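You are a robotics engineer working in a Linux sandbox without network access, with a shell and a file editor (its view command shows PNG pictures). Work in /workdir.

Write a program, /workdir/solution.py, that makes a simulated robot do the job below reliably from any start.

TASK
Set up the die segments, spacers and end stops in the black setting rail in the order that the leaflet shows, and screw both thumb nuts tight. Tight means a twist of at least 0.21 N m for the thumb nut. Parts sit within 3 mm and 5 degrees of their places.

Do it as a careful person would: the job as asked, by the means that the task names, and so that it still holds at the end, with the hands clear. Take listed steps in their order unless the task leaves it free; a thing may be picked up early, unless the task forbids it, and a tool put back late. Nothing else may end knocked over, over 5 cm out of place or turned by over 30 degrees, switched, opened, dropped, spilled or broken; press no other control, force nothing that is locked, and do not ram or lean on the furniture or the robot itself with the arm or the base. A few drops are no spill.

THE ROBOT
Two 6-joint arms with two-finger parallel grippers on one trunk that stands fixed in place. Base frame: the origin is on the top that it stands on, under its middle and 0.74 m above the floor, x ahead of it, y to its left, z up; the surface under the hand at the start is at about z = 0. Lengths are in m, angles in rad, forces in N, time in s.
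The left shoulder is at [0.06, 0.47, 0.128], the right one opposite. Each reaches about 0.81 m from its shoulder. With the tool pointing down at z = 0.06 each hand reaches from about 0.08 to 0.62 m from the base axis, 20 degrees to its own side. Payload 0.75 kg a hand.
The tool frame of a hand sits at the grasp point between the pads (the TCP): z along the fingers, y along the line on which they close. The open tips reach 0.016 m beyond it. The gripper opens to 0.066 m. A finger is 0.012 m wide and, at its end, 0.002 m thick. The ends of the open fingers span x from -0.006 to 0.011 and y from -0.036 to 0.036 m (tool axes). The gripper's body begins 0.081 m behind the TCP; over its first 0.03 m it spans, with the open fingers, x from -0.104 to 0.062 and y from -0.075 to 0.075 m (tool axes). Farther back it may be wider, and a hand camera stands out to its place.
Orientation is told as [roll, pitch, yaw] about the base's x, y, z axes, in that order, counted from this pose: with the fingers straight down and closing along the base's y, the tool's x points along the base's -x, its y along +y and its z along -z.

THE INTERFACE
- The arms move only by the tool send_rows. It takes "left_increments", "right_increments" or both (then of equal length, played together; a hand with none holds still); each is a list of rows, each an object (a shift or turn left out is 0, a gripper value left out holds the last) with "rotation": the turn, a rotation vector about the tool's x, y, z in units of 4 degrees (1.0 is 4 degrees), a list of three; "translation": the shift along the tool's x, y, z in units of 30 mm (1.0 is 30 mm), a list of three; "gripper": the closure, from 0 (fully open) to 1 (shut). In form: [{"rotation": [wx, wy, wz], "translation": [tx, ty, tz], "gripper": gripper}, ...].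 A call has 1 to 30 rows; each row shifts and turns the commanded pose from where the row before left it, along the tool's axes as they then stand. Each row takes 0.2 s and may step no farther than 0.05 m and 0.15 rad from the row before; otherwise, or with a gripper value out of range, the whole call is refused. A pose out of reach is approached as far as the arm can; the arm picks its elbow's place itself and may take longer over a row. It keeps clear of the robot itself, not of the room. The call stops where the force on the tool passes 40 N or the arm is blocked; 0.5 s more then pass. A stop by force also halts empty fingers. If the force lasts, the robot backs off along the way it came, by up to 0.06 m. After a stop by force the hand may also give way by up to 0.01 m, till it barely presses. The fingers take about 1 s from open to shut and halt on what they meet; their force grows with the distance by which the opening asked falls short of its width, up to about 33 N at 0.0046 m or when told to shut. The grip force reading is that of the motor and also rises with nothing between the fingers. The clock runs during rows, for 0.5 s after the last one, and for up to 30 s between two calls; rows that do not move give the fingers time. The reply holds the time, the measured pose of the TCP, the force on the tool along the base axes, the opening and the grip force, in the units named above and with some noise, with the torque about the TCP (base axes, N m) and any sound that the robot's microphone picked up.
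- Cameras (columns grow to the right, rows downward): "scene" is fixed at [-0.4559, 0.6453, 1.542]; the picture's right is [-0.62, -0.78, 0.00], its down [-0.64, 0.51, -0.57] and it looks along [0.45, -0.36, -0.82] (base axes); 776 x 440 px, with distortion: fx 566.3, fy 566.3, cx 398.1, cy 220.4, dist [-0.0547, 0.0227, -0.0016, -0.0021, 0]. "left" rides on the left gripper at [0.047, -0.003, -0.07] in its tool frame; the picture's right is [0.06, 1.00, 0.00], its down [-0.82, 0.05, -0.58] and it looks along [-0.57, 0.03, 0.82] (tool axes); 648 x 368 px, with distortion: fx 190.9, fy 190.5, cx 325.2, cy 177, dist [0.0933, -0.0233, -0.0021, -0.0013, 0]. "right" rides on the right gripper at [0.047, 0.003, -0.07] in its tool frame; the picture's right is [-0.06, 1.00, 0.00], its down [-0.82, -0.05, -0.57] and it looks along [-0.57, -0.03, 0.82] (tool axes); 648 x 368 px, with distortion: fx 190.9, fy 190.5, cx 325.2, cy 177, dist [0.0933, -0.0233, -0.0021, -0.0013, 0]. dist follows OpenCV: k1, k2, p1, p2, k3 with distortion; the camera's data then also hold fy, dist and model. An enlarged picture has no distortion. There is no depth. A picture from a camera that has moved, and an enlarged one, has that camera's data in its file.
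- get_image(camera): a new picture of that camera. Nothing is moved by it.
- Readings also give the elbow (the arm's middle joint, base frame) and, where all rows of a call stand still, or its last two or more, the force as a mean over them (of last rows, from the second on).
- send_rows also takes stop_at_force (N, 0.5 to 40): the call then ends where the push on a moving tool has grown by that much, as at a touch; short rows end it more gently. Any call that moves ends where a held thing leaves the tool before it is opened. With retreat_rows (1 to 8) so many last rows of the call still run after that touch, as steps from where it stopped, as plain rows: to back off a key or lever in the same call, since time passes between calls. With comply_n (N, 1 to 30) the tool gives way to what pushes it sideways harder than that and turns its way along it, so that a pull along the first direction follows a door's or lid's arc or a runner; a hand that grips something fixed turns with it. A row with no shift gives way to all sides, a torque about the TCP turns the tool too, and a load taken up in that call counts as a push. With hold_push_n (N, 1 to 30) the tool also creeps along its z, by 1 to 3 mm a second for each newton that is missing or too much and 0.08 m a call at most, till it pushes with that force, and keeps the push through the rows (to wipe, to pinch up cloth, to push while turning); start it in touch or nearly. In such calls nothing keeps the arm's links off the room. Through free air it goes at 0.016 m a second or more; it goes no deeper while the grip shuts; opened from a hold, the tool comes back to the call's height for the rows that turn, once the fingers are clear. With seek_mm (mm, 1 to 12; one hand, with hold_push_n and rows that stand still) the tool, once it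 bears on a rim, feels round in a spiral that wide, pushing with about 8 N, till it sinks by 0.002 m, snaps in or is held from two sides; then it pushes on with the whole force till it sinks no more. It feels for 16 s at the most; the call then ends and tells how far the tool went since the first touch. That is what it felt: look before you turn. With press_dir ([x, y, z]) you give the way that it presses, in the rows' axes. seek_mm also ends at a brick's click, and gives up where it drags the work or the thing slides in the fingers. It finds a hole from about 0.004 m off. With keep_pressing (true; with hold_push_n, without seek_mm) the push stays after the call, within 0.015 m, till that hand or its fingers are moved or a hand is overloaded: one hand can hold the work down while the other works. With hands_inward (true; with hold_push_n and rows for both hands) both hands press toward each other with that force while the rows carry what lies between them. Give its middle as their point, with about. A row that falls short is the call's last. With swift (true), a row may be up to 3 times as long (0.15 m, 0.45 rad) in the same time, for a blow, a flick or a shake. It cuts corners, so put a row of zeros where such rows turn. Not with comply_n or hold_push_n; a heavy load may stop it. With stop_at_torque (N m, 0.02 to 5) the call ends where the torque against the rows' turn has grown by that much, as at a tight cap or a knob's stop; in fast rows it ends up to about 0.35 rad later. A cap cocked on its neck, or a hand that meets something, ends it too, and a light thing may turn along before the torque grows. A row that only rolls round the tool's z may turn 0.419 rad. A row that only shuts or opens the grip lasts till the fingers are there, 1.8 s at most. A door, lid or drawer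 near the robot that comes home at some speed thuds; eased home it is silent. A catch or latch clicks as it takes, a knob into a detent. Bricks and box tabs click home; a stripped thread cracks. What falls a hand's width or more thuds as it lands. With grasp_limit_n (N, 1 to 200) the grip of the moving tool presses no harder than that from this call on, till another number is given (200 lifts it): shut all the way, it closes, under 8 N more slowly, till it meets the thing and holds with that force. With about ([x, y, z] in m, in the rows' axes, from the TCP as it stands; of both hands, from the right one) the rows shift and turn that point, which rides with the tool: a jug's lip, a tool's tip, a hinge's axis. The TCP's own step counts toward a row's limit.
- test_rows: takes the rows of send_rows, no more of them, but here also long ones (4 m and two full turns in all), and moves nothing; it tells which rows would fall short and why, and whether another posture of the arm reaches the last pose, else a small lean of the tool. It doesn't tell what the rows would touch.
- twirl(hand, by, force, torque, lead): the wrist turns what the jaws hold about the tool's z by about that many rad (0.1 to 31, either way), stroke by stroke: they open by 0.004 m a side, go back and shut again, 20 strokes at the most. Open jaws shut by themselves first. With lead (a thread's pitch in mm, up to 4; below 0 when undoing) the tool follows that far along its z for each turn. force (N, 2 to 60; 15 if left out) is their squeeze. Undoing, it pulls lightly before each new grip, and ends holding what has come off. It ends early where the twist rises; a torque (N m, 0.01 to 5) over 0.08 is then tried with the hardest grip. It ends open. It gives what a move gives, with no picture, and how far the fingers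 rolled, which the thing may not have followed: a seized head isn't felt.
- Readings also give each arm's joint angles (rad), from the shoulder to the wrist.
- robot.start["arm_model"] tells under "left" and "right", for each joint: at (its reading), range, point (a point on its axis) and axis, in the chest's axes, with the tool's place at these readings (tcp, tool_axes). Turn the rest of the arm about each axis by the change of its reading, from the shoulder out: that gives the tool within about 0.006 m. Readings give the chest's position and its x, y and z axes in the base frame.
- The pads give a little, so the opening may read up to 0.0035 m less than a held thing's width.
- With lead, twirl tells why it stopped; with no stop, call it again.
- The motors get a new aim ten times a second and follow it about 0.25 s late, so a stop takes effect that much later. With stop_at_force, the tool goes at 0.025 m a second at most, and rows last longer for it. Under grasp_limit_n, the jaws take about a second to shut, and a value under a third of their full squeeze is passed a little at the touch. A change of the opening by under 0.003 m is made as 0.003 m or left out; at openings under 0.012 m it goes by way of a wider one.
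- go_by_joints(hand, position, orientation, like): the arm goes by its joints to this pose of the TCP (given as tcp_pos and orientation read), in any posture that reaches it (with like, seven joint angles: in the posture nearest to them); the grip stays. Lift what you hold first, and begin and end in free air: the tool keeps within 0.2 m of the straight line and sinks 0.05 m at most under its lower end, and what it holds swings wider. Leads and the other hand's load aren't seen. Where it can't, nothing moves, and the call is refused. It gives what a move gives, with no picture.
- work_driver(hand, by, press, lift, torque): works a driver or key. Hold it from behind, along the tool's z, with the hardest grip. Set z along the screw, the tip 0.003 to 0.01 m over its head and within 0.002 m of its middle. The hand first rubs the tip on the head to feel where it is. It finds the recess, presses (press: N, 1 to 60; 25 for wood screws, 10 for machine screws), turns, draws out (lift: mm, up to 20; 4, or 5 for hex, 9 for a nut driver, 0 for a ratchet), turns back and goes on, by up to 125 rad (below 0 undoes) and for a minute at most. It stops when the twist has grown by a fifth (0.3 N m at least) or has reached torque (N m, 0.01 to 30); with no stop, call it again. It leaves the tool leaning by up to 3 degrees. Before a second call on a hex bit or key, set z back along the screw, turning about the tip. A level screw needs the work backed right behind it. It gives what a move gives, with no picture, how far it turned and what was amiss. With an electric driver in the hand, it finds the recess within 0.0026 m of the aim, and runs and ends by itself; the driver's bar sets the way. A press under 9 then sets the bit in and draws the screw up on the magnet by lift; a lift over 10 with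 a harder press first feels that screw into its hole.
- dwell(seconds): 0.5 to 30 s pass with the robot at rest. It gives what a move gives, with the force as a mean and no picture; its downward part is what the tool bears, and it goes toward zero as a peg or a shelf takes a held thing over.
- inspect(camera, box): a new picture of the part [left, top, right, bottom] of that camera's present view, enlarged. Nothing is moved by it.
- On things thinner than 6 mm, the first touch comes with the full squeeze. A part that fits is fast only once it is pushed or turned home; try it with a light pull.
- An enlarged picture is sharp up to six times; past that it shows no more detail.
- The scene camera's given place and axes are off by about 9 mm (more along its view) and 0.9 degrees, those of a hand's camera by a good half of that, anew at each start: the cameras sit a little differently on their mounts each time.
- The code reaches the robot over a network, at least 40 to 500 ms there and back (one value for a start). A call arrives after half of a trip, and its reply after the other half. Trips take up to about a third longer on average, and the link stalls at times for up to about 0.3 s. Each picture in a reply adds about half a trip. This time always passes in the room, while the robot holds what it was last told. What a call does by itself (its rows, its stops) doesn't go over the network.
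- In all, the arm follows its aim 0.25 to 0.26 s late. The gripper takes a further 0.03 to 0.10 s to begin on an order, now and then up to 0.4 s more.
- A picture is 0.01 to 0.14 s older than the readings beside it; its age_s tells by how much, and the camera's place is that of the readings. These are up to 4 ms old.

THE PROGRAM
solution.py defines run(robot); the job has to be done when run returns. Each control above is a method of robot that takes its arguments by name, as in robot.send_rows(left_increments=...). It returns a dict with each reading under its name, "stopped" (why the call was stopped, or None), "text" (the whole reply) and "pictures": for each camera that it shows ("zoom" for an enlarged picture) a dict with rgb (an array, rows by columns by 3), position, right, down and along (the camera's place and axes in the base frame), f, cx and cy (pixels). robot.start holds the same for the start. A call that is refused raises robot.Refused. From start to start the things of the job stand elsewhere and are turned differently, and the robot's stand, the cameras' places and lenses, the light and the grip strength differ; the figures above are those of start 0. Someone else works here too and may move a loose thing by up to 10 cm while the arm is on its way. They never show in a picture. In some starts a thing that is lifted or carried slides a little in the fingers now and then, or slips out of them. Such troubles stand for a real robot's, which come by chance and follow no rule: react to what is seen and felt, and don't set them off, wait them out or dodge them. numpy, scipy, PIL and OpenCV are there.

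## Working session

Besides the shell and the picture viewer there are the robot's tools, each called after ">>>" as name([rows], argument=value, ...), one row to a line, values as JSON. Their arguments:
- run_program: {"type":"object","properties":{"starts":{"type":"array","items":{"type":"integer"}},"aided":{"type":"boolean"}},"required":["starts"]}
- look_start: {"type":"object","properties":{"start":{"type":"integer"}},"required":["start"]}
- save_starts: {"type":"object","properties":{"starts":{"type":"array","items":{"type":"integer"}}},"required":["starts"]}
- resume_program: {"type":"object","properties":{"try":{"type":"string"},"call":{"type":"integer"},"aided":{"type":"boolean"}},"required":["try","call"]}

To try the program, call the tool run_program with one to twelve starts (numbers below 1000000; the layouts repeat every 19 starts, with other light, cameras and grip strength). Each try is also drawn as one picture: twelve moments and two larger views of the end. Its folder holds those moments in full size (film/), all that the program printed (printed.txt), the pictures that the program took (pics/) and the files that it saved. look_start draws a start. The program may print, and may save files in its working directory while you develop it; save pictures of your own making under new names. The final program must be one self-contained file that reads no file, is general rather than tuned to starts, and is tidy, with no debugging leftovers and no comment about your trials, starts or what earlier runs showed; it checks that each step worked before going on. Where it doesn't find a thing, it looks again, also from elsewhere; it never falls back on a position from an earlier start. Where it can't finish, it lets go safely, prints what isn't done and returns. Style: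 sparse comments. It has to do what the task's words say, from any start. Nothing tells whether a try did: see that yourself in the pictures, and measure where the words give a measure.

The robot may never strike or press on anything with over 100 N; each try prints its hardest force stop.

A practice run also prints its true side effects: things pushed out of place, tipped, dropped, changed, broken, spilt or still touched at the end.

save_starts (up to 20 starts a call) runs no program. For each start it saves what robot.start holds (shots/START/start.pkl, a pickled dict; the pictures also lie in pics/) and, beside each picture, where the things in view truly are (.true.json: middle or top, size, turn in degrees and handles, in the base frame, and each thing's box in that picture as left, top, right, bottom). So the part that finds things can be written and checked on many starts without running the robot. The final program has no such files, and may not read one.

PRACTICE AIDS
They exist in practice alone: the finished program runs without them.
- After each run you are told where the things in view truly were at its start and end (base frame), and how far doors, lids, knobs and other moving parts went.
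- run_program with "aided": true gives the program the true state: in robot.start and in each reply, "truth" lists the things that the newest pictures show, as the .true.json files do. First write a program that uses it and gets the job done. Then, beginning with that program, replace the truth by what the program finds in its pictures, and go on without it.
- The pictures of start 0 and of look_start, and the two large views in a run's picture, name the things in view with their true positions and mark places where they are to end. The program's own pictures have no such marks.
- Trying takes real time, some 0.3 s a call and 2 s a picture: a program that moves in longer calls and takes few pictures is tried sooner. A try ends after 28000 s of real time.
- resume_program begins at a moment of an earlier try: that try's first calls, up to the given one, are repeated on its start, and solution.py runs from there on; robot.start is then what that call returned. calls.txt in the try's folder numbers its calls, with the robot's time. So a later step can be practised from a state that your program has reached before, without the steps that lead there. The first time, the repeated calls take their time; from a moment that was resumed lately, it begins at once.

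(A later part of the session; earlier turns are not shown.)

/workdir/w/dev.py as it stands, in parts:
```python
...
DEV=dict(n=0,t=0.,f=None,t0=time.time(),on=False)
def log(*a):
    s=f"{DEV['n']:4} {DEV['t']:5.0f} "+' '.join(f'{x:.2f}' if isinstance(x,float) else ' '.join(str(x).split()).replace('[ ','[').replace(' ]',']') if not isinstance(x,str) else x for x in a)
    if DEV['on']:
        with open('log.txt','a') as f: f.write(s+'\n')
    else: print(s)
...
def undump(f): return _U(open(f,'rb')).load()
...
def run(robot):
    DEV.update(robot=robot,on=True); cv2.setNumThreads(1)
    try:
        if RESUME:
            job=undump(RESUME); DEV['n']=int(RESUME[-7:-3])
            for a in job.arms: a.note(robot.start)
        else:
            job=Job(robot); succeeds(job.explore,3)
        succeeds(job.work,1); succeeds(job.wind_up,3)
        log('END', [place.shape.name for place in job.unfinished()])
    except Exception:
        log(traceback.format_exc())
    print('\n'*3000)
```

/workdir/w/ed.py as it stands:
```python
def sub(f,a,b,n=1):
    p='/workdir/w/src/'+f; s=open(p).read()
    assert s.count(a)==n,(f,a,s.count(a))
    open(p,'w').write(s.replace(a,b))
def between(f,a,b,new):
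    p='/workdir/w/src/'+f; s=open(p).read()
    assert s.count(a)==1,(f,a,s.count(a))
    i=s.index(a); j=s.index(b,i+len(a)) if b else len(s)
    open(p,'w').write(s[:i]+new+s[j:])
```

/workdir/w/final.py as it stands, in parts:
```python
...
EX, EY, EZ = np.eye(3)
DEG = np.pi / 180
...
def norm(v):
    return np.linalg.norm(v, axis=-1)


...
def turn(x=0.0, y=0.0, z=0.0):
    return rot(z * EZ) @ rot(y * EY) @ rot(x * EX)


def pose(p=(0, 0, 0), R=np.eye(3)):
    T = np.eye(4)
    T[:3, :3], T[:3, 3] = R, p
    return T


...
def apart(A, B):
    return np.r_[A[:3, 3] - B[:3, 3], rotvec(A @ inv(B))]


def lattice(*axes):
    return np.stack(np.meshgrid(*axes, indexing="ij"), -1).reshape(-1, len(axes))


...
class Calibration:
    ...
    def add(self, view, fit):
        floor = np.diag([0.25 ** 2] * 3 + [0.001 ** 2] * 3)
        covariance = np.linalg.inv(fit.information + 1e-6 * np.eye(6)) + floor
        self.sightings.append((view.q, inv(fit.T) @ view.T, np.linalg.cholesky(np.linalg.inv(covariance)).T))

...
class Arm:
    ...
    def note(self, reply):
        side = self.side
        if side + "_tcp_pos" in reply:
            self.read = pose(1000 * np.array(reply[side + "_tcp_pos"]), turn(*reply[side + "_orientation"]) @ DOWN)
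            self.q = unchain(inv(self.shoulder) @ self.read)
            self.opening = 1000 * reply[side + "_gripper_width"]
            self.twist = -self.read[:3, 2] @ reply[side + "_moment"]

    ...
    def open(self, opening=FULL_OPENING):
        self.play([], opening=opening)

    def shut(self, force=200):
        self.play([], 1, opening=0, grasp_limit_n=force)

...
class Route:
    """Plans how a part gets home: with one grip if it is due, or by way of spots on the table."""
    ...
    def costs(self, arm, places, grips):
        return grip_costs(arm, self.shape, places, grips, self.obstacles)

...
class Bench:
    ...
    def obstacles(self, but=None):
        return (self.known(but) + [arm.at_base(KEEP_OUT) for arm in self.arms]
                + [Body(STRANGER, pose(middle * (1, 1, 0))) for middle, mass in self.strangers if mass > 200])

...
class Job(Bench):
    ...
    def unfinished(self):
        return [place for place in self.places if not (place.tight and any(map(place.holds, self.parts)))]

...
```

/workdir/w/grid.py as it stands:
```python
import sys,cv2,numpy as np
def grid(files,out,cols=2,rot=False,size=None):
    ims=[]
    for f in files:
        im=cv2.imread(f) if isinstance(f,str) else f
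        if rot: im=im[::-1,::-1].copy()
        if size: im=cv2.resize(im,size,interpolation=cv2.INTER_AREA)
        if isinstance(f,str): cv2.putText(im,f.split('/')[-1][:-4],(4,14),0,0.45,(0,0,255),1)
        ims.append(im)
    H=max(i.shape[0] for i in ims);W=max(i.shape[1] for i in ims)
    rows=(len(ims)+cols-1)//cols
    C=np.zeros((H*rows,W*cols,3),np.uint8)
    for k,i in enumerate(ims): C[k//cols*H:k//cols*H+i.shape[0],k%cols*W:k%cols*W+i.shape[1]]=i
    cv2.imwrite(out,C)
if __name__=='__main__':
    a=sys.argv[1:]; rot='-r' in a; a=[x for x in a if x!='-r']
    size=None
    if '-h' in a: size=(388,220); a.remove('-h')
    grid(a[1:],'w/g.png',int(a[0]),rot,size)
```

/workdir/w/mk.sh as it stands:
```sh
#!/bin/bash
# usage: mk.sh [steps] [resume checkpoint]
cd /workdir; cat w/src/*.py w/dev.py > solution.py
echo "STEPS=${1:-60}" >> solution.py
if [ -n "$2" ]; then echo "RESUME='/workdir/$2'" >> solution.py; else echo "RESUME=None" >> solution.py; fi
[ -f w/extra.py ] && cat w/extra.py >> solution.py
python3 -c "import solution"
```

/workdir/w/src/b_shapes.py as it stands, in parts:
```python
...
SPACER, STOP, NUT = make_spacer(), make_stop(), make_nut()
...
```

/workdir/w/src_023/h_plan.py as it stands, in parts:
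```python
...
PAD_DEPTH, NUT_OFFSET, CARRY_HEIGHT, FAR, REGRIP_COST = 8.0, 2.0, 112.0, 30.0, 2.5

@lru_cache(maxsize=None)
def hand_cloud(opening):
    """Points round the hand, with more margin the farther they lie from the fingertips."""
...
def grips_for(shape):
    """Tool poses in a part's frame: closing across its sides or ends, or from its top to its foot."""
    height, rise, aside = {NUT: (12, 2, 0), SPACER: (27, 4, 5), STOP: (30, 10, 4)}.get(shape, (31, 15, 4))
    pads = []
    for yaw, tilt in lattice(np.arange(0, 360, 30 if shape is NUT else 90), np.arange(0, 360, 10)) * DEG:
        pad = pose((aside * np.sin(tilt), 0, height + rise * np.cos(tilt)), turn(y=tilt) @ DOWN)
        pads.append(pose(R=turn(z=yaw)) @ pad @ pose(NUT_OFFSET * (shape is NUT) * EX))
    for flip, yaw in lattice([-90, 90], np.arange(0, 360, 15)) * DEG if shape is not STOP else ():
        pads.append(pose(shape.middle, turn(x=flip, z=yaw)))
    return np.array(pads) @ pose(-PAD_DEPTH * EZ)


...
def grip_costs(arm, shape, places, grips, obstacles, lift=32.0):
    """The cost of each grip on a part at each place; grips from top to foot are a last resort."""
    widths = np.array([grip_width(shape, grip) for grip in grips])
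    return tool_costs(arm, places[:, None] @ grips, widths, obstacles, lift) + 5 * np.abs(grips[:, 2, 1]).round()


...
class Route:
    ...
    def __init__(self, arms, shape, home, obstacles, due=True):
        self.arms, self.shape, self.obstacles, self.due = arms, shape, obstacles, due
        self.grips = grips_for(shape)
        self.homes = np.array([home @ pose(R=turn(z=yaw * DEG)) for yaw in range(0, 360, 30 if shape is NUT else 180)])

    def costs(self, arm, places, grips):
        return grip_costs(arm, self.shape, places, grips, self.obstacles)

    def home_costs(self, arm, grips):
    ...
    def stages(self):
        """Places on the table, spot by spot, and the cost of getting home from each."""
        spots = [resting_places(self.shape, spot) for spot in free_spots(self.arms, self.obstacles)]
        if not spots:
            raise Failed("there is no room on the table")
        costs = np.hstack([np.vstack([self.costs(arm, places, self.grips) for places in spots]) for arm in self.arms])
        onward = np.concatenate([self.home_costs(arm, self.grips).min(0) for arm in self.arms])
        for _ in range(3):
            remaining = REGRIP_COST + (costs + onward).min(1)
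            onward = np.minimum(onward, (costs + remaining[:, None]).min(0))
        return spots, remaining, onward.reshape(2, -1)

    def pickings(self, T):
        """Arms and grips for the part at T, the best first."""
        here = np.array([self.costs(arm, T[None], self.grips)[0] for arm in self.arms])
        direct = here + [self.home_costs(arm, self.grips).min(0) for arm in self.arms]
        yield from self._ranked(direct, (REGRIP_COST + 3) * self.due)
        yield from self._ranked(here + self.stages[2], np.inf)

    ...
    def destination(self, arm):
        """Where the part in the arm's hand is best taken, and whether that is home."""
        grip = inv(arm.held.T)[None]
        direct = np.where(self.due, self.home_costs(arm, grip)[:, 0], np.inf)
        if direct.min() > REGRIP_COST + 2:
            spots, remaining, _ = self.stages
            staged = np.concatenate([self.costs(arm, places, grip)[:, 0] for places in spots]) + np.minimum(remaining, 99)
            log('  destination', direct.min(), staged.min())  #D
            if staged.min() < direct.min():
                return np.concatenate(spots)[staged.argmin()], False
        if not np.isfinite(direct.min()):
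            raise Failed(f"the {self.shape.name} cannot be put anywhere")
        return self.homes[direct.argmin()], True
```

```bash
cd /workdir && export OMP_NUM_THREADS=1 OPENBLAS_NUM_THREADS=1 && awk '$1>=105 && $1<=139' runs/026_start201/calls.log | cut -c1-150 | grep -v "get_image\|inspect"; ls runs/026_start201/c*.pk; cat > w/r6.py <<'E'
exec(open('/workdir/w/lib.py').read())
job=undump('/workdir/runs/026_start201/c0195.pk')
nut=[p for p in job.parts if p.shape is NUT and p.T[2,2]<0][0]
r=Route(job.arms,NUT,job.places[1].T,job.obstacles(nut))
t=time.time(); spots,rem,onward=r.stages; print(time.time()-t)
P=np.concatenate(spots); print(len(P),np.isfinite(rem).sum(), np.unique(P[np.isfinite(rem)][:,2,2].round(1)))
g=r.grips
lean=np.degrees(np.arccos(-g[:,2,2])).round()
print('onward leans',np.unique(lean[np.isfinite(onward).any(0)]))
here=np.array([r.costs(a,nut.T[None],g)[0] for a in job.arms]); print('here',np.unique(lean[np.isfinite(here).any(0)]))
for z in (1,0):
  c=np.array([r.costs(a,P[np.abs(P[:,2,2]-z)<.1],g) for a in job.arms]).min((0,1))
  print(z,{l:round(c[lean==l].min(),1) for l in np.unique(lean)})
E
python3 w/r6.py
```

```text
106 273.9 right send_rows [15.89, -212.47, 146.62] q [1.282, 0.0498, 1.8313, 0.1688, 0.929, 0.6545] c [1.2828, 0.0148, 1.8488, 0.1802, 0.9125, 0.6392]
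109 286.6 right send_rows [566.18, -33.0, 229.88] q [-0.4173, -0.207, 1.798, 0.0137, 1.543, -0.6017] c [-0.4081, -0.2175, 1.7793, 0.0092, 1.5448, -0.5
110 293.4 left send_rows [-409.41, -24.16, 244.53] q [-0.2848, -0.2001, 1.7404, -0.0642, 1.6277, -0.1086] c [-1.3539, 0.2582, 1.5766, -0.0141, 1.2588,
111 294.9 left send_rows [-408.9, -23.47, 244.67] q [-0.2847, -0.2002, 1.7398, -0.0658, 1.6242, -0.1084] c [-1.3539, 0.2582, 1.5766, -0.0141, 1.2588, 
112 301.7 left send_rows [-485.77, -106.3, 238.54] q [0.0016, -0.5097, 2.0228, -0.0786, 1.6696, -0.2505] c [-1.4017, 0.4147, 1.6723, -0.0089, 1.0059, 
113 305.2 left send_rows [-384.66, -19.12, 149.68] q [-0.3593, -0.1187, 1.9753, -0.0659, 1.3069, -0.0893] c [-1.4017, 0.4147, 1.6723, -0.0089, 1.0059,
114 312.0 left send_rows [-472.69, -75.7, 184.02] q [-0.1117, -0.4133, 2.131, -0.0211, 1.4321, -0.1888] c [-1.4016, 0.4179, 1.6747, 0.0385, 0.9821, 0.
115 314.7 left send_rows [-393.51, -14.06, 147.79] q [-0.3556, -0.1158, 1.9778, -0.0207, 1.2955, -0.0519] c [-1.4016, 0.4179, 1.6747, 0.0385, 0.9821, 
116 321.5 left send_rows [-479.68, -83.99, 188.24] q [-0.0835, -0.4427, 2.1396, -0.0209, 1.4582, -0.1752] c [-1.4016, 0.4179, 1.6747, 0.0337, 0.9839, 
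117 324.4 left send_rows [-392.03, -15.75, 147.3] q [-0.3606, -0.1182, 1.9822, -0.0231, 1.2942, -0.0633] c [-1.4016, 0.4179, 1.6747, 0.0337, 0.9839, 0
118 331.3 left send_rows [-472.93, -78.75, 185.56] q [-0.1184, -0.4252, 2.135, -0.0147, 1.4392, -0.1824] c [-1.4016, 0.4179, 1.6747, 0.035, 0.9841, 0.
119 334.1 left send_rows [-392.93, -15.64, 147.81] q [-0.3591, -0.1193, 1.9816, -0.0209, 1.296, -0.0604] c [-1.4016, 0.4179, 1.6747, 0.035, 0.9841, 0.
120 341.1 left send_rows [-472.4, -76.86, 184.81] q [-0.1177, -0.4141, 2.1292, -0.0169, 1.4396, -0.1835] c [-1.4016, 0.4179, 1.6747, 0.0341, 0.9836, 0
121 343.8 left send_rows [-391.34, -14.54, 147.28] q [-0.3615, -0.1144, 1.978, -0.0229, 1.2937, -0.0562] c [-1.4016, 0.4179, 1.6747, 0.0341, 0.9836, 0
122 350.6 left send_rows [-473.49, -77.66, 185.69] q [-0.1156, -0.4195, 2.1303, -0.0143, 1.4414, -0.1797] c [-1.4016, 0.4179, 1.6747, 0.0349, 0.984, 0
123 353.3 left send_rows [-393.31, -15.17, 147.93] q [-0.3559, -0.1165, 1.9783, -0.0231, 1.2995, -0.0548] c [-1.4016, 0.4179, 1.6747, 0.0349, 0.984, 0
124 360.1 left send_rows [-474.07, -78.28, 184.96] q [-0.1123, -0.4173, 2.1314, -0.0153, 1.4441, -0.1784] c [-1.4016, 0.4179, 1.6747, 0.0358, 0.9825, 
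125 362.8 left send_rows [-393.02, -14.95, 147.61] q [-0.358, -0.1171, 1.98, -0.0209, 1.2956, -0.0573] c [-1.4016, 0.4179, 1.6747, 0.0358, 0.9825, 0.2
126 369.6 left send_rows [-473.96, -78.49, 184.22] q [-0.1116, -0.4199, 2.1357, -0.0168, 1.439, -0.1754] c [-1.4016, 0.4179, 1.6747, 0.0342, 0.9837, 0
127 372.4 left send_rows [-393.41, -14.76, 147.18] q [-0.3567, -0.1178, 1.9821, -0.0207, 1.2922, -0.054] c [-1.4016, 0.4179, 1.6747, 0.0342, 0.9837, 0
128 379.3 left send_rows [-473.39, -78.27, 185.37] q [-0.1147, -0.4223, 2.1335, -0.0161, 1.4397, -0.1787] c [-1.4016, 0.4179, 1.6747, 0.0338, 0.9855, 
129 382.1 left send_rows [-392.55, -15.84, 146.64] q [-0.3605, -0.1163, 1.9826, -0.0211, 1.2951, -0.0567] c [-1.4016, 0.4179, 1.6747, 0.0338, 0.9855, 
130 388.9 left send_rows [-593.82, -208.73, 229.93] q [0.785, -0.6729, 2.1594, 0.028, 1.7576, 0.1157] c [-1.2987, 0.54, 1.538, 0.0207, 1.0019, 0.3126]
131 395.6 left send_rows [-516.58, -117.33, 196.73] q [0.1073, -0.5544, 2.1903, -0.0183, 1.5311, -0.1589] c [-1.2987, 0.54, 1.538, 0.0207, 1.0019, 0.3
132 402.4 left send_rows [-428.2, -43.52, 148.95] q [-0.2674, -0.2579, 2.1168, -0.0235, 1.2775, -0.1416] c [-1.2987, 0.54, 1.538, 0.0207, 1.0019, 0.31
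133 408.4 left send_rows [-432.98, 12.41, 123.63] q [-0.1988, -0.0428, 1.9805, -0.0341, 1.222, 0.0688] c [-1.2987, 0.54, 1.538, 0.0207, 1.0019, 0.3126
134 414.0 left send_rows [-378.53, -13.32, 286.23] q [-0.3343, -0.1574, 1.5575, -0.1138, 1.7184, -1.1285] c [-1.3961, 0.2287, 1.4765, -0.0655, 1.3665,
137 417.2 left send_rows [-624.67, -196.11, 392.66] q [1.0201, -0.4401, 1.4309, -0.0842, 2.1884, -0.8691] c [-1.0795, 0.5993, 1.0094, -0.2249, 1.6475,
138 424.4 left send_rows [-341.15, 31.46, 242.95] q [-0.4796, 0.0355, 1.4814, 0.0213, 1.6273, 1.2616] c [-1.2828, 0.397, 1.2056, 0.0581, 1.4956, 2.386
139 428.7 left send_rows [-56.67, -137.54, 167.66] q [-1.2703, 0.3996, 1.2283, 0.0625, 1.4954, 2.3858] c [-1.2828, 0.397, 1.2056, 0.0581, 1.4956, 2.38
runs/026_start201/c0089.pk
runs/026_start201/c0090.pk
runs/026_start201/c0108.pk
runs/026_start201/c0137.pk
runs/026_start201/c0147.pk
runs/026_start201/c0163.pk
runs/026_start201/c0178.pk
runs/026_start201/c0195.pk
runs/026_start201/c0210.pk
1.4819390773773193
152 152 [0. 1.]
onward leans [  0.  10.  20.  30.  40.  50.  60.  70.  80.  90. 100. 110. 120. 130. 140.]
here []
1 {0.0: 0.7, 10.0: 0.9, 20.0: 1.1, 30.0: 1.4, 40.0: 1.6, 50.0: 3.5, 60.0: inf, 70.0: inf, 80.0: inf, 90.0: inf, 100.0: inf, 110.0: inf, 120.0: inf, 130.0: inf, 140.0: inf, 150.0: inf, 160.0: inf, 170.0: inf, 180.0: inf}
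0 {0.0: inf, 10.0: inf, 20.0: inf, 30.0: inf, 40.0: 2.8, 50.0: 1.5, 60.0: 1.2, 70.0: 1.0, 80.0: 0.8, 90.0: 0.6, 100.0: 0.8, 110.0: 1.0, 120.0: 1.2, 130.0: 1.5, 140.0: 2.8, 150.0: inf, 160.0: inf, 170.0: inf, 180.0: inf}
```

```bash
cd /workdir && export OMP_NUM_THREADS=1 OPENBLAS_NUM_THREADS=1 && python3 - <<'E'
exec(open('/workdir/w/ed.py').read())
sub('h_plan.py','''{NUT: (12, 2, 0),''','''{NUT: (9.5, 4.5, 3),''')
s=open('w/dev.py').read()
s=s.replace("for a in job.arms: a.note(robot.start)","for a in job.arms:\n                a.note(robot.start)\n                if norm(apart(a.read,a.command)[:3])>25 or norm(apart(a.read,a.command)[3:])>.1: a.command=a.read")
open('w/dev.py','w').write(s)
E
cat >> w/r6.py <<'E'
print({l:round(here[:,lean==l].min(),1) for l in np.unique(lean)})
for a,gr in itertools.islice(r.pickings(nut.T),3): print(DEV['pick'])
E
python3 w/r6.py; w/mk.sh 8 runs/025_start201/c0089.pk
```

```text
1.853125810623169
152 152 [0. 1.]
onward leans [  0.  10.  20.  30.  40.  50.  60.  70.  80.  90. 100. 110. 120. 130. 140.]
here [130. 140. 150. 160. 170. 180.]
1 {0.0: 0.7, 10.0: 0.9, 20.0: 1.1, 30.0: 1.4, 40.0: 1.8, 50.0: 5.0, 60.0: inf, 70.0: inf, 80.0: inf, 90.0: inf, 100.0: inf, 110.0: inf, 120.0: inf, 130.0: inf, 140.0: inf, 150.0: inf, 160.0: inf, 170.0: inf, 180.0: inf}
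0 {0.0: inf, 10.0: inf, 20.0: inf, 30.0: inf, 40.0: 2.4, 50.0: 1.4, 60.0: 1.0, 70.0: 0.8, 80.0: 0.6, 90.0: 0.4, 100.0: 0.6, 110.0: 0.8, 120.0: 1.0, 130.0: 1.4, 140.0: 2.4, 150.0: inf, 160.0: inf, 170.0: inf, 180.0: inf}
{0.0: inf, 10.0: inf, 20.0: inf, 30.0: inf, 40.0: inf, 50.0: inf, 60.0: inf, 70.0: inf, 80.0: inf, 90.0: inf, 100.0: inf, 110.0: inf, 120.0: inf, 130.0: 8.2, 140.0: 2.2, 150.0: 1.8, 160.0: 1.4, 170.0: 1.0, 180.0: 0.8}
('left', 'cost', 16.863197158063365, 'grip z', array([-0. , -0.6,  0.8]), 'y', array([ 1., -0.,  0.]))
('right', 'cost', 17.028617860237777, 'grip z', array([-0. , -0.6,  0.8]), 'y', array([ 1., -0.,  0.]))
```

>>> resume_program(try="024_start201", call=118, aided=true)

```text
start 201: the program ran to its end; ended at 567 s after 130 calls; force stops 0; side effects: none; picture: runs/027_start201/film.png
truly, at the start (base frame, m): end stop middle [0.317, 0.412, 0.047], turned -90.0 degrees; long yellow die segment middle [0.419, 0.061, 0.031], turned 71.0 degrees; short yellow die segment middle [0.317, 0.349, 0.044], turned -90.0 degrees; middle yellow die segment middle [0.501, 0.43, 0.031], turned 150.0 degrees; spacer block middle [0.288, 0.173, 0.022], turned 101.0 degrees; middle blue die segment middle [0.476, -0.314, 0.031], turned -78.0 degrees; long blue die segment middle [0.452, -0.042, 0.031], turned 2.0 degrees; short blue die segment middle [0.402, 0.371, 0.044], turned -90.0 degrees; spacer block middle [0.454, -0.448, 0.022], turned 38.0 degrees; short green die segment middle [0.318, -0.408, 0.044], turned -90.0 degrees; middle green die segment middle [0.267, -0.507, 0.031], turned 1.0 degrees; long green die segment middle [0.241, -0.226, 0.031], turned 101.0 degrees; end stop middle [0.318, -0.472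, 0.047], turned -90.0 degrees; thumb nut middle [0.215, -0.11, 0.009], turned 134.0 degrees; thumb nut middle [0.283, -0.06, 0.009], turned 118.0 degrees; longest blue die segment middle [0.403, -0.337, 0.044], turned -90.0 degrees
truly, at the end (base frame, m): end stop middle [0.36, 0.13, 0.047], turned -90.0 degrees; long yellow die segment middle [0.419, 0.061, 0.031], turned 71.0 degrees; short yellow die segment middle [0.317, 0.349, 0.044], turned -90.0 degrees; middle yellow die segment middle [0.501, 0.43, 0.031], turned 150.0 degrees; spacer block middle [0.288, 0.173, 0.022], turned 101.0 degrees; middle blue die segment middle [0.476, -0.314, 0.031], turned -78.0 degrees; long blue die segment middle [0.452, -0.042, 0.031], turned 2.0 degrees; short blue die segment middle [0.402, 0.371, 0.044], turned -90.0 degrees; spacer block middle [0.454, -0.448, 0.022], turned 38.0 degrees; short green die segment middle [0.318, -0.408, 0.044], turned -90.0 degrees; middle green die segment middle [0.267, -0.507, 0.031], turned 1.0 degrees; long green die segment middle [0.241, -0.226, 0.031], turned 101.0 degrees; end stop middle [0.318, -0.472, 0.047], turned -90.0 degrees; thumb nut middle [0.215, -0.11, 0.009], turned 134.0 degrees; thumb nut middle [0.249, -0.007, 0.009], turned -68.0 degrees; longest green die segment middle [0.403, -0.46, 0.044], turned -90.0 degrees
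```

```bash
cd /workdir && grep -v "settle\|dip\|CHECK\|stock" runs/027_start201/log.txt | cut -c1-200 | head -90
```

```text
  89     0 FILL thumb nut [-159.8 0. 74.] from [30.2 -77. 9.3] up [0. 0. 1.]
  89     0   picking left cost 1.96 grip z [0. 0. -1.] y [-0.5 0.9 0.]
  93   256   vanished thumb nut [30.2 -77. 9.3] [1.0]
  93   256 TROUBLE the thumb nut was moved
 105   277     identify none [-76.1 153.4 34.2] upright
 114   293     identify thumb nut [-76.2 -180.3 9.3] up [0. -0. -1.] sup 0.63 paint 1.72 merit 11260 rival 0.43 upright
 114   293 FILL thumb nut [-159.8 0. 74.] from [-76.2 -180.3 9.3] up [0. -0. -1.]
 114   293   PUSH left [-90.6 -201.8 22.4] [0. 0. -1.] [24.4 36.6 0.]
 131   333     identify thumb nut [-52.3 -148.3 8.6] up [0. -0. -1.] sup 0.76 paint 1.78 merit 13209 rival 0.52 upright
 131   333 FILL thumb nut [-159.8 0. 74.] from [-52.3 -148.3 8.6] up [0. -0. -1.]
 131   333   PUSH left [-77.6 -143.3 22.] [0. 0. -1.] [43.2 -8.6 0.]
 148   374     identify thumb nut [-12.6 -154.6 8.9] up [0. -0. -1.] sup 0.79 paint 1.82 merit 13737 rival 0.53 upright
 148   374 FILL thumb nut [-159.8 0. 74.] from [-12.6 -154.6 8.9] up [0. -0. -1.]
 148   374   PUSH right [-7.5 -179.9 22.] [0. 0. -1.] [-8.6 43.2 0.]
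 166   422     identify thumb nut [-20.4 -117.6 9.5] up [0. -0. -1.] sup 0.66 paint 1.78 merit 11460 rival 0.44 upright
 166   422 FILL thumb nut [-159.8 0. 74.] from [-20.4 -117.6 9.5] up [0. -0. -1.]
 166   422   PUSH right [1.1 -103.3 22.6] [0. 0. -1.] [-36.6 -24.4 0.]
 181   459     identify thumb nut [-54.8 -139.6 9.2] up [-0. 0. -1.] sup 0.76 paint 1.24 merit 10734 rival 0.37 upright
 181   459 FILL thumb nut [-159.8 0. 74.] from [-54.8 -139.6 9.2] up [-0. 0. -1.]
 181   459   PUSH left [-80.1 -134.6 22.2] [0. 0. -1.] [43.2 -8.6 0.]
 199   509     identify thumb nut [-13.2 -147. 9.1] up [0. -0. -1.] sup 0.80 paint 1.79 merit 13465 rival 0.53 upright
 199   509 FILL thumb nut [-159.8 0. 74.] from [-13.2 -147. 9.1] up [0. -0. -1.]
 199   509   PUSH right [-8.2 -172.3 22.1] [0. 0. -1.] [-8.6 43.2 0.]
 218   556     identify thumb nut [-23. -110.8 9.2] up [0. -0. -1.] sup 0.71 paint 1.82 merit 12425 rival 0.50 upright
 218   556 TROUBLE steps
 219   567 END ['thumb nut', 'yellow 40 mm die segment', 'yellow 15 mm die segment', 'yellow 25 mm die segment', 'spacer', 'blue 25 mm die segment', 'blue 40 mm die segment', 'blue 15 mm die segment',
```

```bash
cd /workdir && export OMP_NUM_THREADS=1 OPENBLAS_NUM_THREADS=1 && python3 - <<'E'
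exec(open('/workdir/w/ed.py').read())
f='h_plan.py'
sub(f,'''@lru_cache(maxsize=None)
def grips_for(shape):''','''def symmetries(shape):
    return np.array([pose(R=turn(z=yaw * DEG)) for yaw in range(0, 360, 30 if shape is NUT else 180)])


@lru_cache(maxsize=None)
def grips_for(shape):''')
sub(f,'''    pads = []
    for yaw, tilt in lattice(np.arange(0, 360, 30 if shape is NUT else 90), np.arange(0, 360, 10)) * DEG:''','''    pads, period = [], 360 / len(symmetries(shape))
    for yaw, tilt in lattice(np.arange(0, period, 90), np.arange(0, 360, 10)) * DEG:''')
sub(f,'''lattice([-90, 90], np.arange(0, 360, 15))''','''lattice([-90, 90], np.arange(0, period, 15))''')
sub(f,'''    return np.array(pads) @ pose(-PAD_DEPTH * EZ)''','''    return np.concatenate(symmetries(shape)[:, None] @ pads) @ pose(-PAD_DEPTH * EZ)''')
sub(f,'''        self.grips = grips_for(shape)
        self.homes = np.array([home @ pose(R=turn(z=yaw * DEG)) for yaw in range(0, 360, 30 if shape is NUT else 180)])

    def costs(self, arm, places, grips):
        return grip_costs(arm, self.shape, places, grips, self.obstacles)
''','''        self.grips, self.turns = grips_for(shape), symmetries(shape)
        self.homes = home @ self.turns

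    def costs(self, arm, places, grips):
        return grip_costs(arm, self.shape, places, grips, self.obstacles)

    def pooled_costs(self, arm, places):
        """For each place and grip, the least cost among the grips that the part's symmetry makes alike."""
        costs = self.costs(arm, places, self.grips).reshape(len(places), len(self.turns), -1)
        return np.tile(costs.min(1), len(self.turns))
''')
sub(f,'''np.vstack([self.costs(arm, places, self.grips) for places in spots]) for arm''','''np.vstack([self.pooled_costs(arm, places) for places in spots]) for arm''')
sub(f,'''            staged = np.concatenate([self.costs(arm, places, grip)[:, 0] for places in spots]) + np.minimum(remaining, 99)
''','''            staged = np.vstack([self.costs(arm, places, self.turns @ grip) for places in spots])
            staged += np.minimum(remaining, 99)[:, None]
''')
sub(f,'''                return np.concatenate(spots)[staged.argmin()], False''','''                return np.concatenate(np.concatenate(spots)[:, None] @ self.turns)[staged.argmin()], False''')
E
python3 w/r6.py | tail -4; w/mk.sh 8 runs/025_start201/c0089.pk
```

```text
{0.0: inf, 10.0: inf, 20.0: inf, 30.0: inf, 40.0: inf, 50.0: inf, 60.0: inf, 70.0: inf, 80.0: inf, 90.0: inf, 100.0: inf, 110.0: inf, 120.0: inf, 130.0: 8.2, 140.0: 2.2, 150.0: 1.8, 160.0: 1.4, 170.0: 1.0, 180.0: 0.8}
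('left', 'cost', 15.293278963527758, 'grip z', array([-0.3, -0.6,  0.8]), 'y', array([ 0.9, -0.5,  0. ]))
('right', 'cost', 15.438395468779873, 'grip z', array([ 0.3, -0.6,  0.8]), 'y', array([0.9, 0.5, 0. ]))
('left', 'cost', 15.449088788795624, 'grip z', array([ 0.3, -0.6,  0.8]), 'y', array([0.9, 0.5, 0. ]))
```

>>> resume_program(try="024_start201", call=118, aided=true)

```text
start 201: the program ran to its end; ended at 601 s after 221 calls; force stops 0; side effects: none; picture: runs/028_start201/film.png
truly, at the start (base frame, m): end stop middle [0.317, 0.412, 0.047], turned -90.0 degrees; long yellow die segment middle [0.419, 0.061, 0.031], turned 71.0 degrees; short yellow die segment middle [0.317, 0.349, 0.044], turned -90.0 degrees; middle yellow die segment middle [0.501, 0.43, 0.031], turned 150.0 degrees; spacer block middle [0.288, 0.173, 0.022], turned 101.0 degrees; middle blue die segment middle [0.476, -0.314, 0.031], turned -78.0 degrees; long blue die segment middle [0.452, -0.042, 0.031], turned 2.0 degrees; short blue die segment middle [0.402, 0.371, 0.044], turned -90.0 degrees; spacer block middle [0.454, -0.448, 0.022], turned 38.0 degrees; short green die segment middle [0.318, -0.408, 0.044], turned -90.0 degrees; middle green die segment middle [0.267, -0.507, 0.031], turned 1.0 degrees; long green die segment middle [0.241, -0.226, 0.031], turned 101.0 degrees; end stop middle [0.318, -0.472, 0.047], turned -90.0 degrees; thumb nut middle [0.215, -0.11, 0.009], turned 134.0 degrees; thumb nut middle [0.283, -0.06, 0.009], turned 118.0 degrees; longest blue die segment middle [0.403, -0.337, 0.044], turned -90.0 degrees
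truly, at the end (base frame, m): end stop middle [0.36, 0.13, 0.047], turned -90.0 degrees; long yellow die segment middle [0.36, 0.092, 0.044], turned 90.0 degrees; short yellow die segment middle [0.317, 0.349, 0.044], turned -90.0 degrees; middle yellow die segment middle [0.501, 0.43, 0.031], turned 150.0 degrees; spacer block middle [0.288, 0.173, 0.022], turned 101.0 degrees; middle blue die segment middle [0.476, -0.314, 0.031], turned -78.0 degrees; long blue die segment middle [0.452, -0.042, 0.031], turned 2.0 degrees; short blue die segment middle [0.402, 0.371, 0.044], turned -90.0 degrees; spacer block middle [0.454, -0.448, 0.022], turned 38.0 degrees; short green die segment middle [0.318, -0.408, 0.044], turned -90.0 degrees; middle green die segment middle [0.267, -0.507, 0.031], turned 1.0 degrees; long green die segment middle [0.241, -0.226, 0.031], turned 101.0 degrees; end stop middle [0.318, -0.472, 0.047], turned -90.0 degrees; thumb nut middle [0.215, -0.11, 0.009], turned 134.0 degrees; thumb nut middle [0.36, 0.13, 0.083], turned -70.0 degrees; longest green die segment middle [0.403, -0.46, 0.044], turned -90.0 degrees
```

```bash
cd /workdir && grep -v "settle\|dip\|CHECK\|stock" runs/028_start201/log.txt | cut -c1-200 | head -70
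```

```text
  89     0 FILL thumb nut [-159.8 0. 74.] from [30.2 -77. 9.3] up [0. 0. 1.]
  89     0   picking left cost 1.96 grip z [0. 0. -1.] y [-0.5 0.9 0.]
  93   256   vanished thumb nut [30.2 -77. 9.3] [1.0]
  93   256 TROUBLE the thumb nut was moved
 105   277     identify none [-78.3 151.7 34.6] upright
 105   277     identify end stop [-146. -24.3 60.9] up [0. 0. 1.] sup 0.24 paint 0.73 merit -3317 rival 1.07 upright
 114   294     identify thumb nut [-76.3 -180.2 9.4] up [0. -0. -1.] sup 0.70 paint 1.75 merit 12319 rival 0.46 upright
 114   294 FILL thumb nut [-159.8 0. 74.] from [-76.3 -180.2 9.4] up [0. -0. -1.]
 114   294   picking left cost 15.10 grip z [-0.6 -0.3 0.8] y [0.5 -0.9 0.]
 119   308     refit thumb nut n 276 sup 0.84 moved [0.1 -0.6 0.4] [0.1 0. 0.1] at [-76.2 -180.7 9.8]
 122   312   gripped 29.10 29.00
 124   315     held thumb nut n 268 sup 0.75 moved [-1. -0.1 -0.4] [-0.2 0.4 0.1] at [-76.4 -179.4 121.]
 124   315   destination inf 13.51
 124   315   to [-92.9 -158.4 14.6] [-0.3 -0.9 0.] False
 127   322     held thumb nut n 275 sup 0.86 moved [0. 0.1 -0.1] [0.1 -0.6 -0.4] at [-96.9 -164. 26.9]
 131   328   set down [0.3 1. 1.9 -0.2 -0.2 -0.]
 134   331     refit thumb nut n 276 sup 0.18 moved [-0.3 0.5 -0.2] [0.5 -0. -1.6] at [-96. -165.4 14.4]
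 134   331 TROUBLE the thumb nut is not where it was
 145   348     identify thumb nut [-100.1 -161.8 14.2] up [-0.4 -0.9 -0.] sup 0.74 paint 1.79 merit 10421 rival 0.40 upright
 145   348 FILL thumb nut [-159.8 0. 74.] from [-100.1 -161.8 14.2] up [-0.4 -0.9 -0.]
 145   348   picking left cost 8.43 grip z [-0. -0.6 -0.8] y [-1. 0. 0.]
 150   361     refit thumb nut n 209 sup 0.91 moved [-0.3 -1.3 -0.2] [-0.2 0.1 1.2] at [-100.4 -163.1 14.1]
 154   367   gripped 27.00 29.00
 156   369     held thumb nut n 181 sup 0.99 moved [-0.8 -0. -1.7] [-0. -1.6 -0.1] at [-100.4 -163.3 125.1]
 156   369   destination inf 5.82
 156   369   to [-204. -166.9 0.] [0. 0. 1.] False
 159   377     held thumb nut n 179 sup 1.00 moved [-0.1 0. 0.3] [0.1 0.1 -0.1] at [-202.4 -162.7 25.4]
 164   384   set down [-0.9 0.9 0.4 0. 0.3 0.3]
 167   387     refit thumb nut n 209 sup 0.99 moved [-0.6 1. 0.8] [-0. 0.2 -0.4] at [-205.4 -165. 9.8]
 167   387 FILL thumb nut [-159.8 0. 74.] from [-205.4 -165. 9.8] up [0. -0. 1.]
 167   387   picking left cost 1.27 grip z [0. 0. -1.] y [-0.9 0.5 0.]
 173   396     refit thumb nut n 226 sup 0.90 moved [-0.1 0.1 -0.3] [-0.1 -0. -0.4] at [-205.5 -164.9 9.6]
 177   402   gripped 28.90 29.00
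 179   404     held thumb nut n 202 sup 0.98 moved [-1.4 0. 0.8] [-0.1 -0.5 -0.1] at [-204.9 -165.7 119.6]
 179   404   to [-159.8 0. 74.] [0. 0. 1.] True
 182   408     held thumb nut n 204 sup 0.96 moved [0.1 0. -0.2] [-0.1 -0. 0.] at [-160.5 1.6 115.3]
 195   424     refit thumb nut n 220 sup 0.93 moved [-0.1 -0.3 -0.] [-0.3 -0.1 0.5] at [-159.9 -0.3 91.]
 195   424   PLACED thumb nut [-0.1 -0.4 -0.]
 195   424 FILL thumb nut [-159.8 0. 74.] from [-159.9 -0.3 91.] up [-0. 0. 1.]
 201   436     nut thumb nut n 204 sup 0.93 moved [0.4 0. -0.2] [-0.2 -0.2 -0.] at [-159.4 0. 90.8]
 203   441   stroke 7.78 False 2.68 0.07 27.30
 206   446     nut thumb nut n 200 sup 0.94 moved [0.4 0. -1.] [-0.1 -0.1 -0.] at [-159.4 0. 89.7]
 208   452   stroke 6.73 False 2.69 -0.00 27.30
 213   459     nut thumb nut n 204 sup 0.93 moved [0.5 0.1 -1.1] [0.1 -0.1 0.] at [-159.3 0.1 88.6]
 215   465   stroke 5.64 False 2.68 0.03 27.80
 219   471     nut thumb nut n 199 sup 0.92 moved [0.6 0.2 -0.9] [0.1 -0.1 0.] at [-159.2 0.2 87.8]
 221   477   stroke 4.78 False 2.69 0.02 27.80
 225   483     nut thumb nut n 204 sup 0.89 moved [0.5 0. -1.4] [-0.1 0. 0.] at [-159.3 0. 86.4]
 227   489   stroke 3.40 False 2.69 0.01 28.30
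 231   495     nut thumb nut n 200 sup 0.89 moved [0.3 0. -0.9] [-0. -0.1 0.] at [-159.5 0. 85.5]
 233   501   stroke 2.51 False 2.68 0.02 28.30
 237   506     nut thumb nut n 204 sup 0.91 moved [0.3 0.3 -1.] [0.2 0. -0.] at [-159.5 0.3 84.5]
 239   515   STOP send_rows stopped in row 29 (left hand): the torque grew by the amount asked; the commanded pose is now the measured one time: 515.3 | left_tcp_pos: [0.3569, 0.1238, 0.0932] | left_o
 239   515   stroke 1.47 True 2.55 -0.09 29.10
 245   522     nut thumb nut n 207 sup 0.94 moved [-0. -0.3 -1.5] [-0.2 -0.1 0.] at [-159.8 -0.3 83.]
 251   529   twists 0.17 0.13 0.09 0.06 0.03 opening 28.60
 255   532     nut thumb nut n 208 sup 0.95 moved [0.1 -0.2 0.4] [-0.3 0. 0.] at [-159.7 -0.2 83.3]
 263   541   twists -0.00 -0.01 -0.03 0.04 0.14 0.23 0.23 opening 27.00
 268   545     nut thumb nut n 201 sup 0.92 moved [-0.2 -0.3 -0.1] [-0.1 0.1 0.] at [-160. -0.3 83.3]
 275   552   twists 0.22 0.29 0.30 0.35 0.39 0.43 opening 27.30
 278   555     refit thumb nut n 224 sup 0.96 moved [0. -0.3 0.1] [-0.3 0.1 0.4] at [-159.8 -0.3 83.4]
 278   555 FILL yellow 40 mm die segment [-121.2 0. 13.] from [-91. 59.4 30.1] up [0. -0. 1.]
 278   555   picking left cost 0.85 grip z [0. 0. -1.] y [-0. -1. 0.]
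 283   562     refit yellow 40 n 321 sup 0.93 moved [0.1 -0.5 0.1] [-0.7 -0.4 -0.2] at [-91. 58.8 30.2]
 288   569   gripped 15.60 16.00
 290   572     held yellow 40 n 346 sup 0.93 moved [-1. -0.2 -0.7] [0.6 -0.4 0.1] at [-90.4 59.6 140.2]
 290   572   to [-121.2 0. 13.] [0. 0. 1.] True
 293   576     held yellow 40 n 349 sup 0.93 moved [-0.1 0.1 -0.1] [-0.2 -0.2 0.1] at [-117.1 0.8 118.1]
 308   594     refit yellow 40 n 201 sup 0.98 moved [-1.4 -0.2 -0.5] [-0.4 -0. 0.2] at [-122.2 -0.2 43.]
 308   594   PLACED yellow 40 mm die segment [-1. -0.2 -0.5]
```

```bash
cd /workdir && for r in 019 023; do for d in runs/${r}_start*; do echo -n "$(grep -c 'STOP.*left the tool' $d/log.txt) "; done; done; echo; cat > w/extra.py <<'E'
_take=Job.take_hold; _meas=Job.measure_held
def _t(self,arm,part,grip):
    _take(self,arm,part,grip); DEV['fresh']=True
def _m(self,arm):
    if DEV.pop('fresh',False):
        k=len(self.unfinished()); rng=np.random.default_rng([k,int(abs(self.arms[0].cal.x[0])*1e3)])
        if k not in DEV.setdefault('dropped',set()) and rng.random()<0.45:
            DEV['dropped'].add(k); log('SELFDROP',arm.held.shape.name); arm.open(arm.opening+6); arm.shut()
    _meas(self,arm)
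Job.take_hold=_t; Job.measure_held=_m
E
w/mk.sh 120; cat w/sm.py
```

```text
0 0 0 0 0 0 0 0 0 0 0 1 1 1 0 0 
import sys,glob,re
# one-glance summary of runs
for d in sorted(glob.glob(f'/workdir/runs/{sys.argv[1]}*'),key=lambda d:int(d.split('start')[1])):
    try: L=open(d+'/log.txt').read().split('\n')
    except Exception: continue
    P=[re.search(r'\[\s*(\S+)',l)[1] for l in L if 'PLACED' in l]
    print('==',d.split('/')[-1],'placed',len(P),'setdowns',sum('set down' in l for l in L),"dips",sum(" dip " in l for l in L),([l for l in L if 'CHECKP' in l] or [''])[-1].replace('CHECKPOINT',''))
    k=0
    for l in L:
        if re.search('TROUBLE|PUSH|CLEAR|SOUND|twists|AUDIT|END|Error|vanished',l) or ' STOP ' in l and 'torque grew' not in l and 'left the tool' not in l:
            k+=1
            if k<14 or 'END' in l: print('  ',re.sub(' +',' ',l).replace('; the commanded pose is now the measured one','').replace(' mm die segment','')[:130])
```

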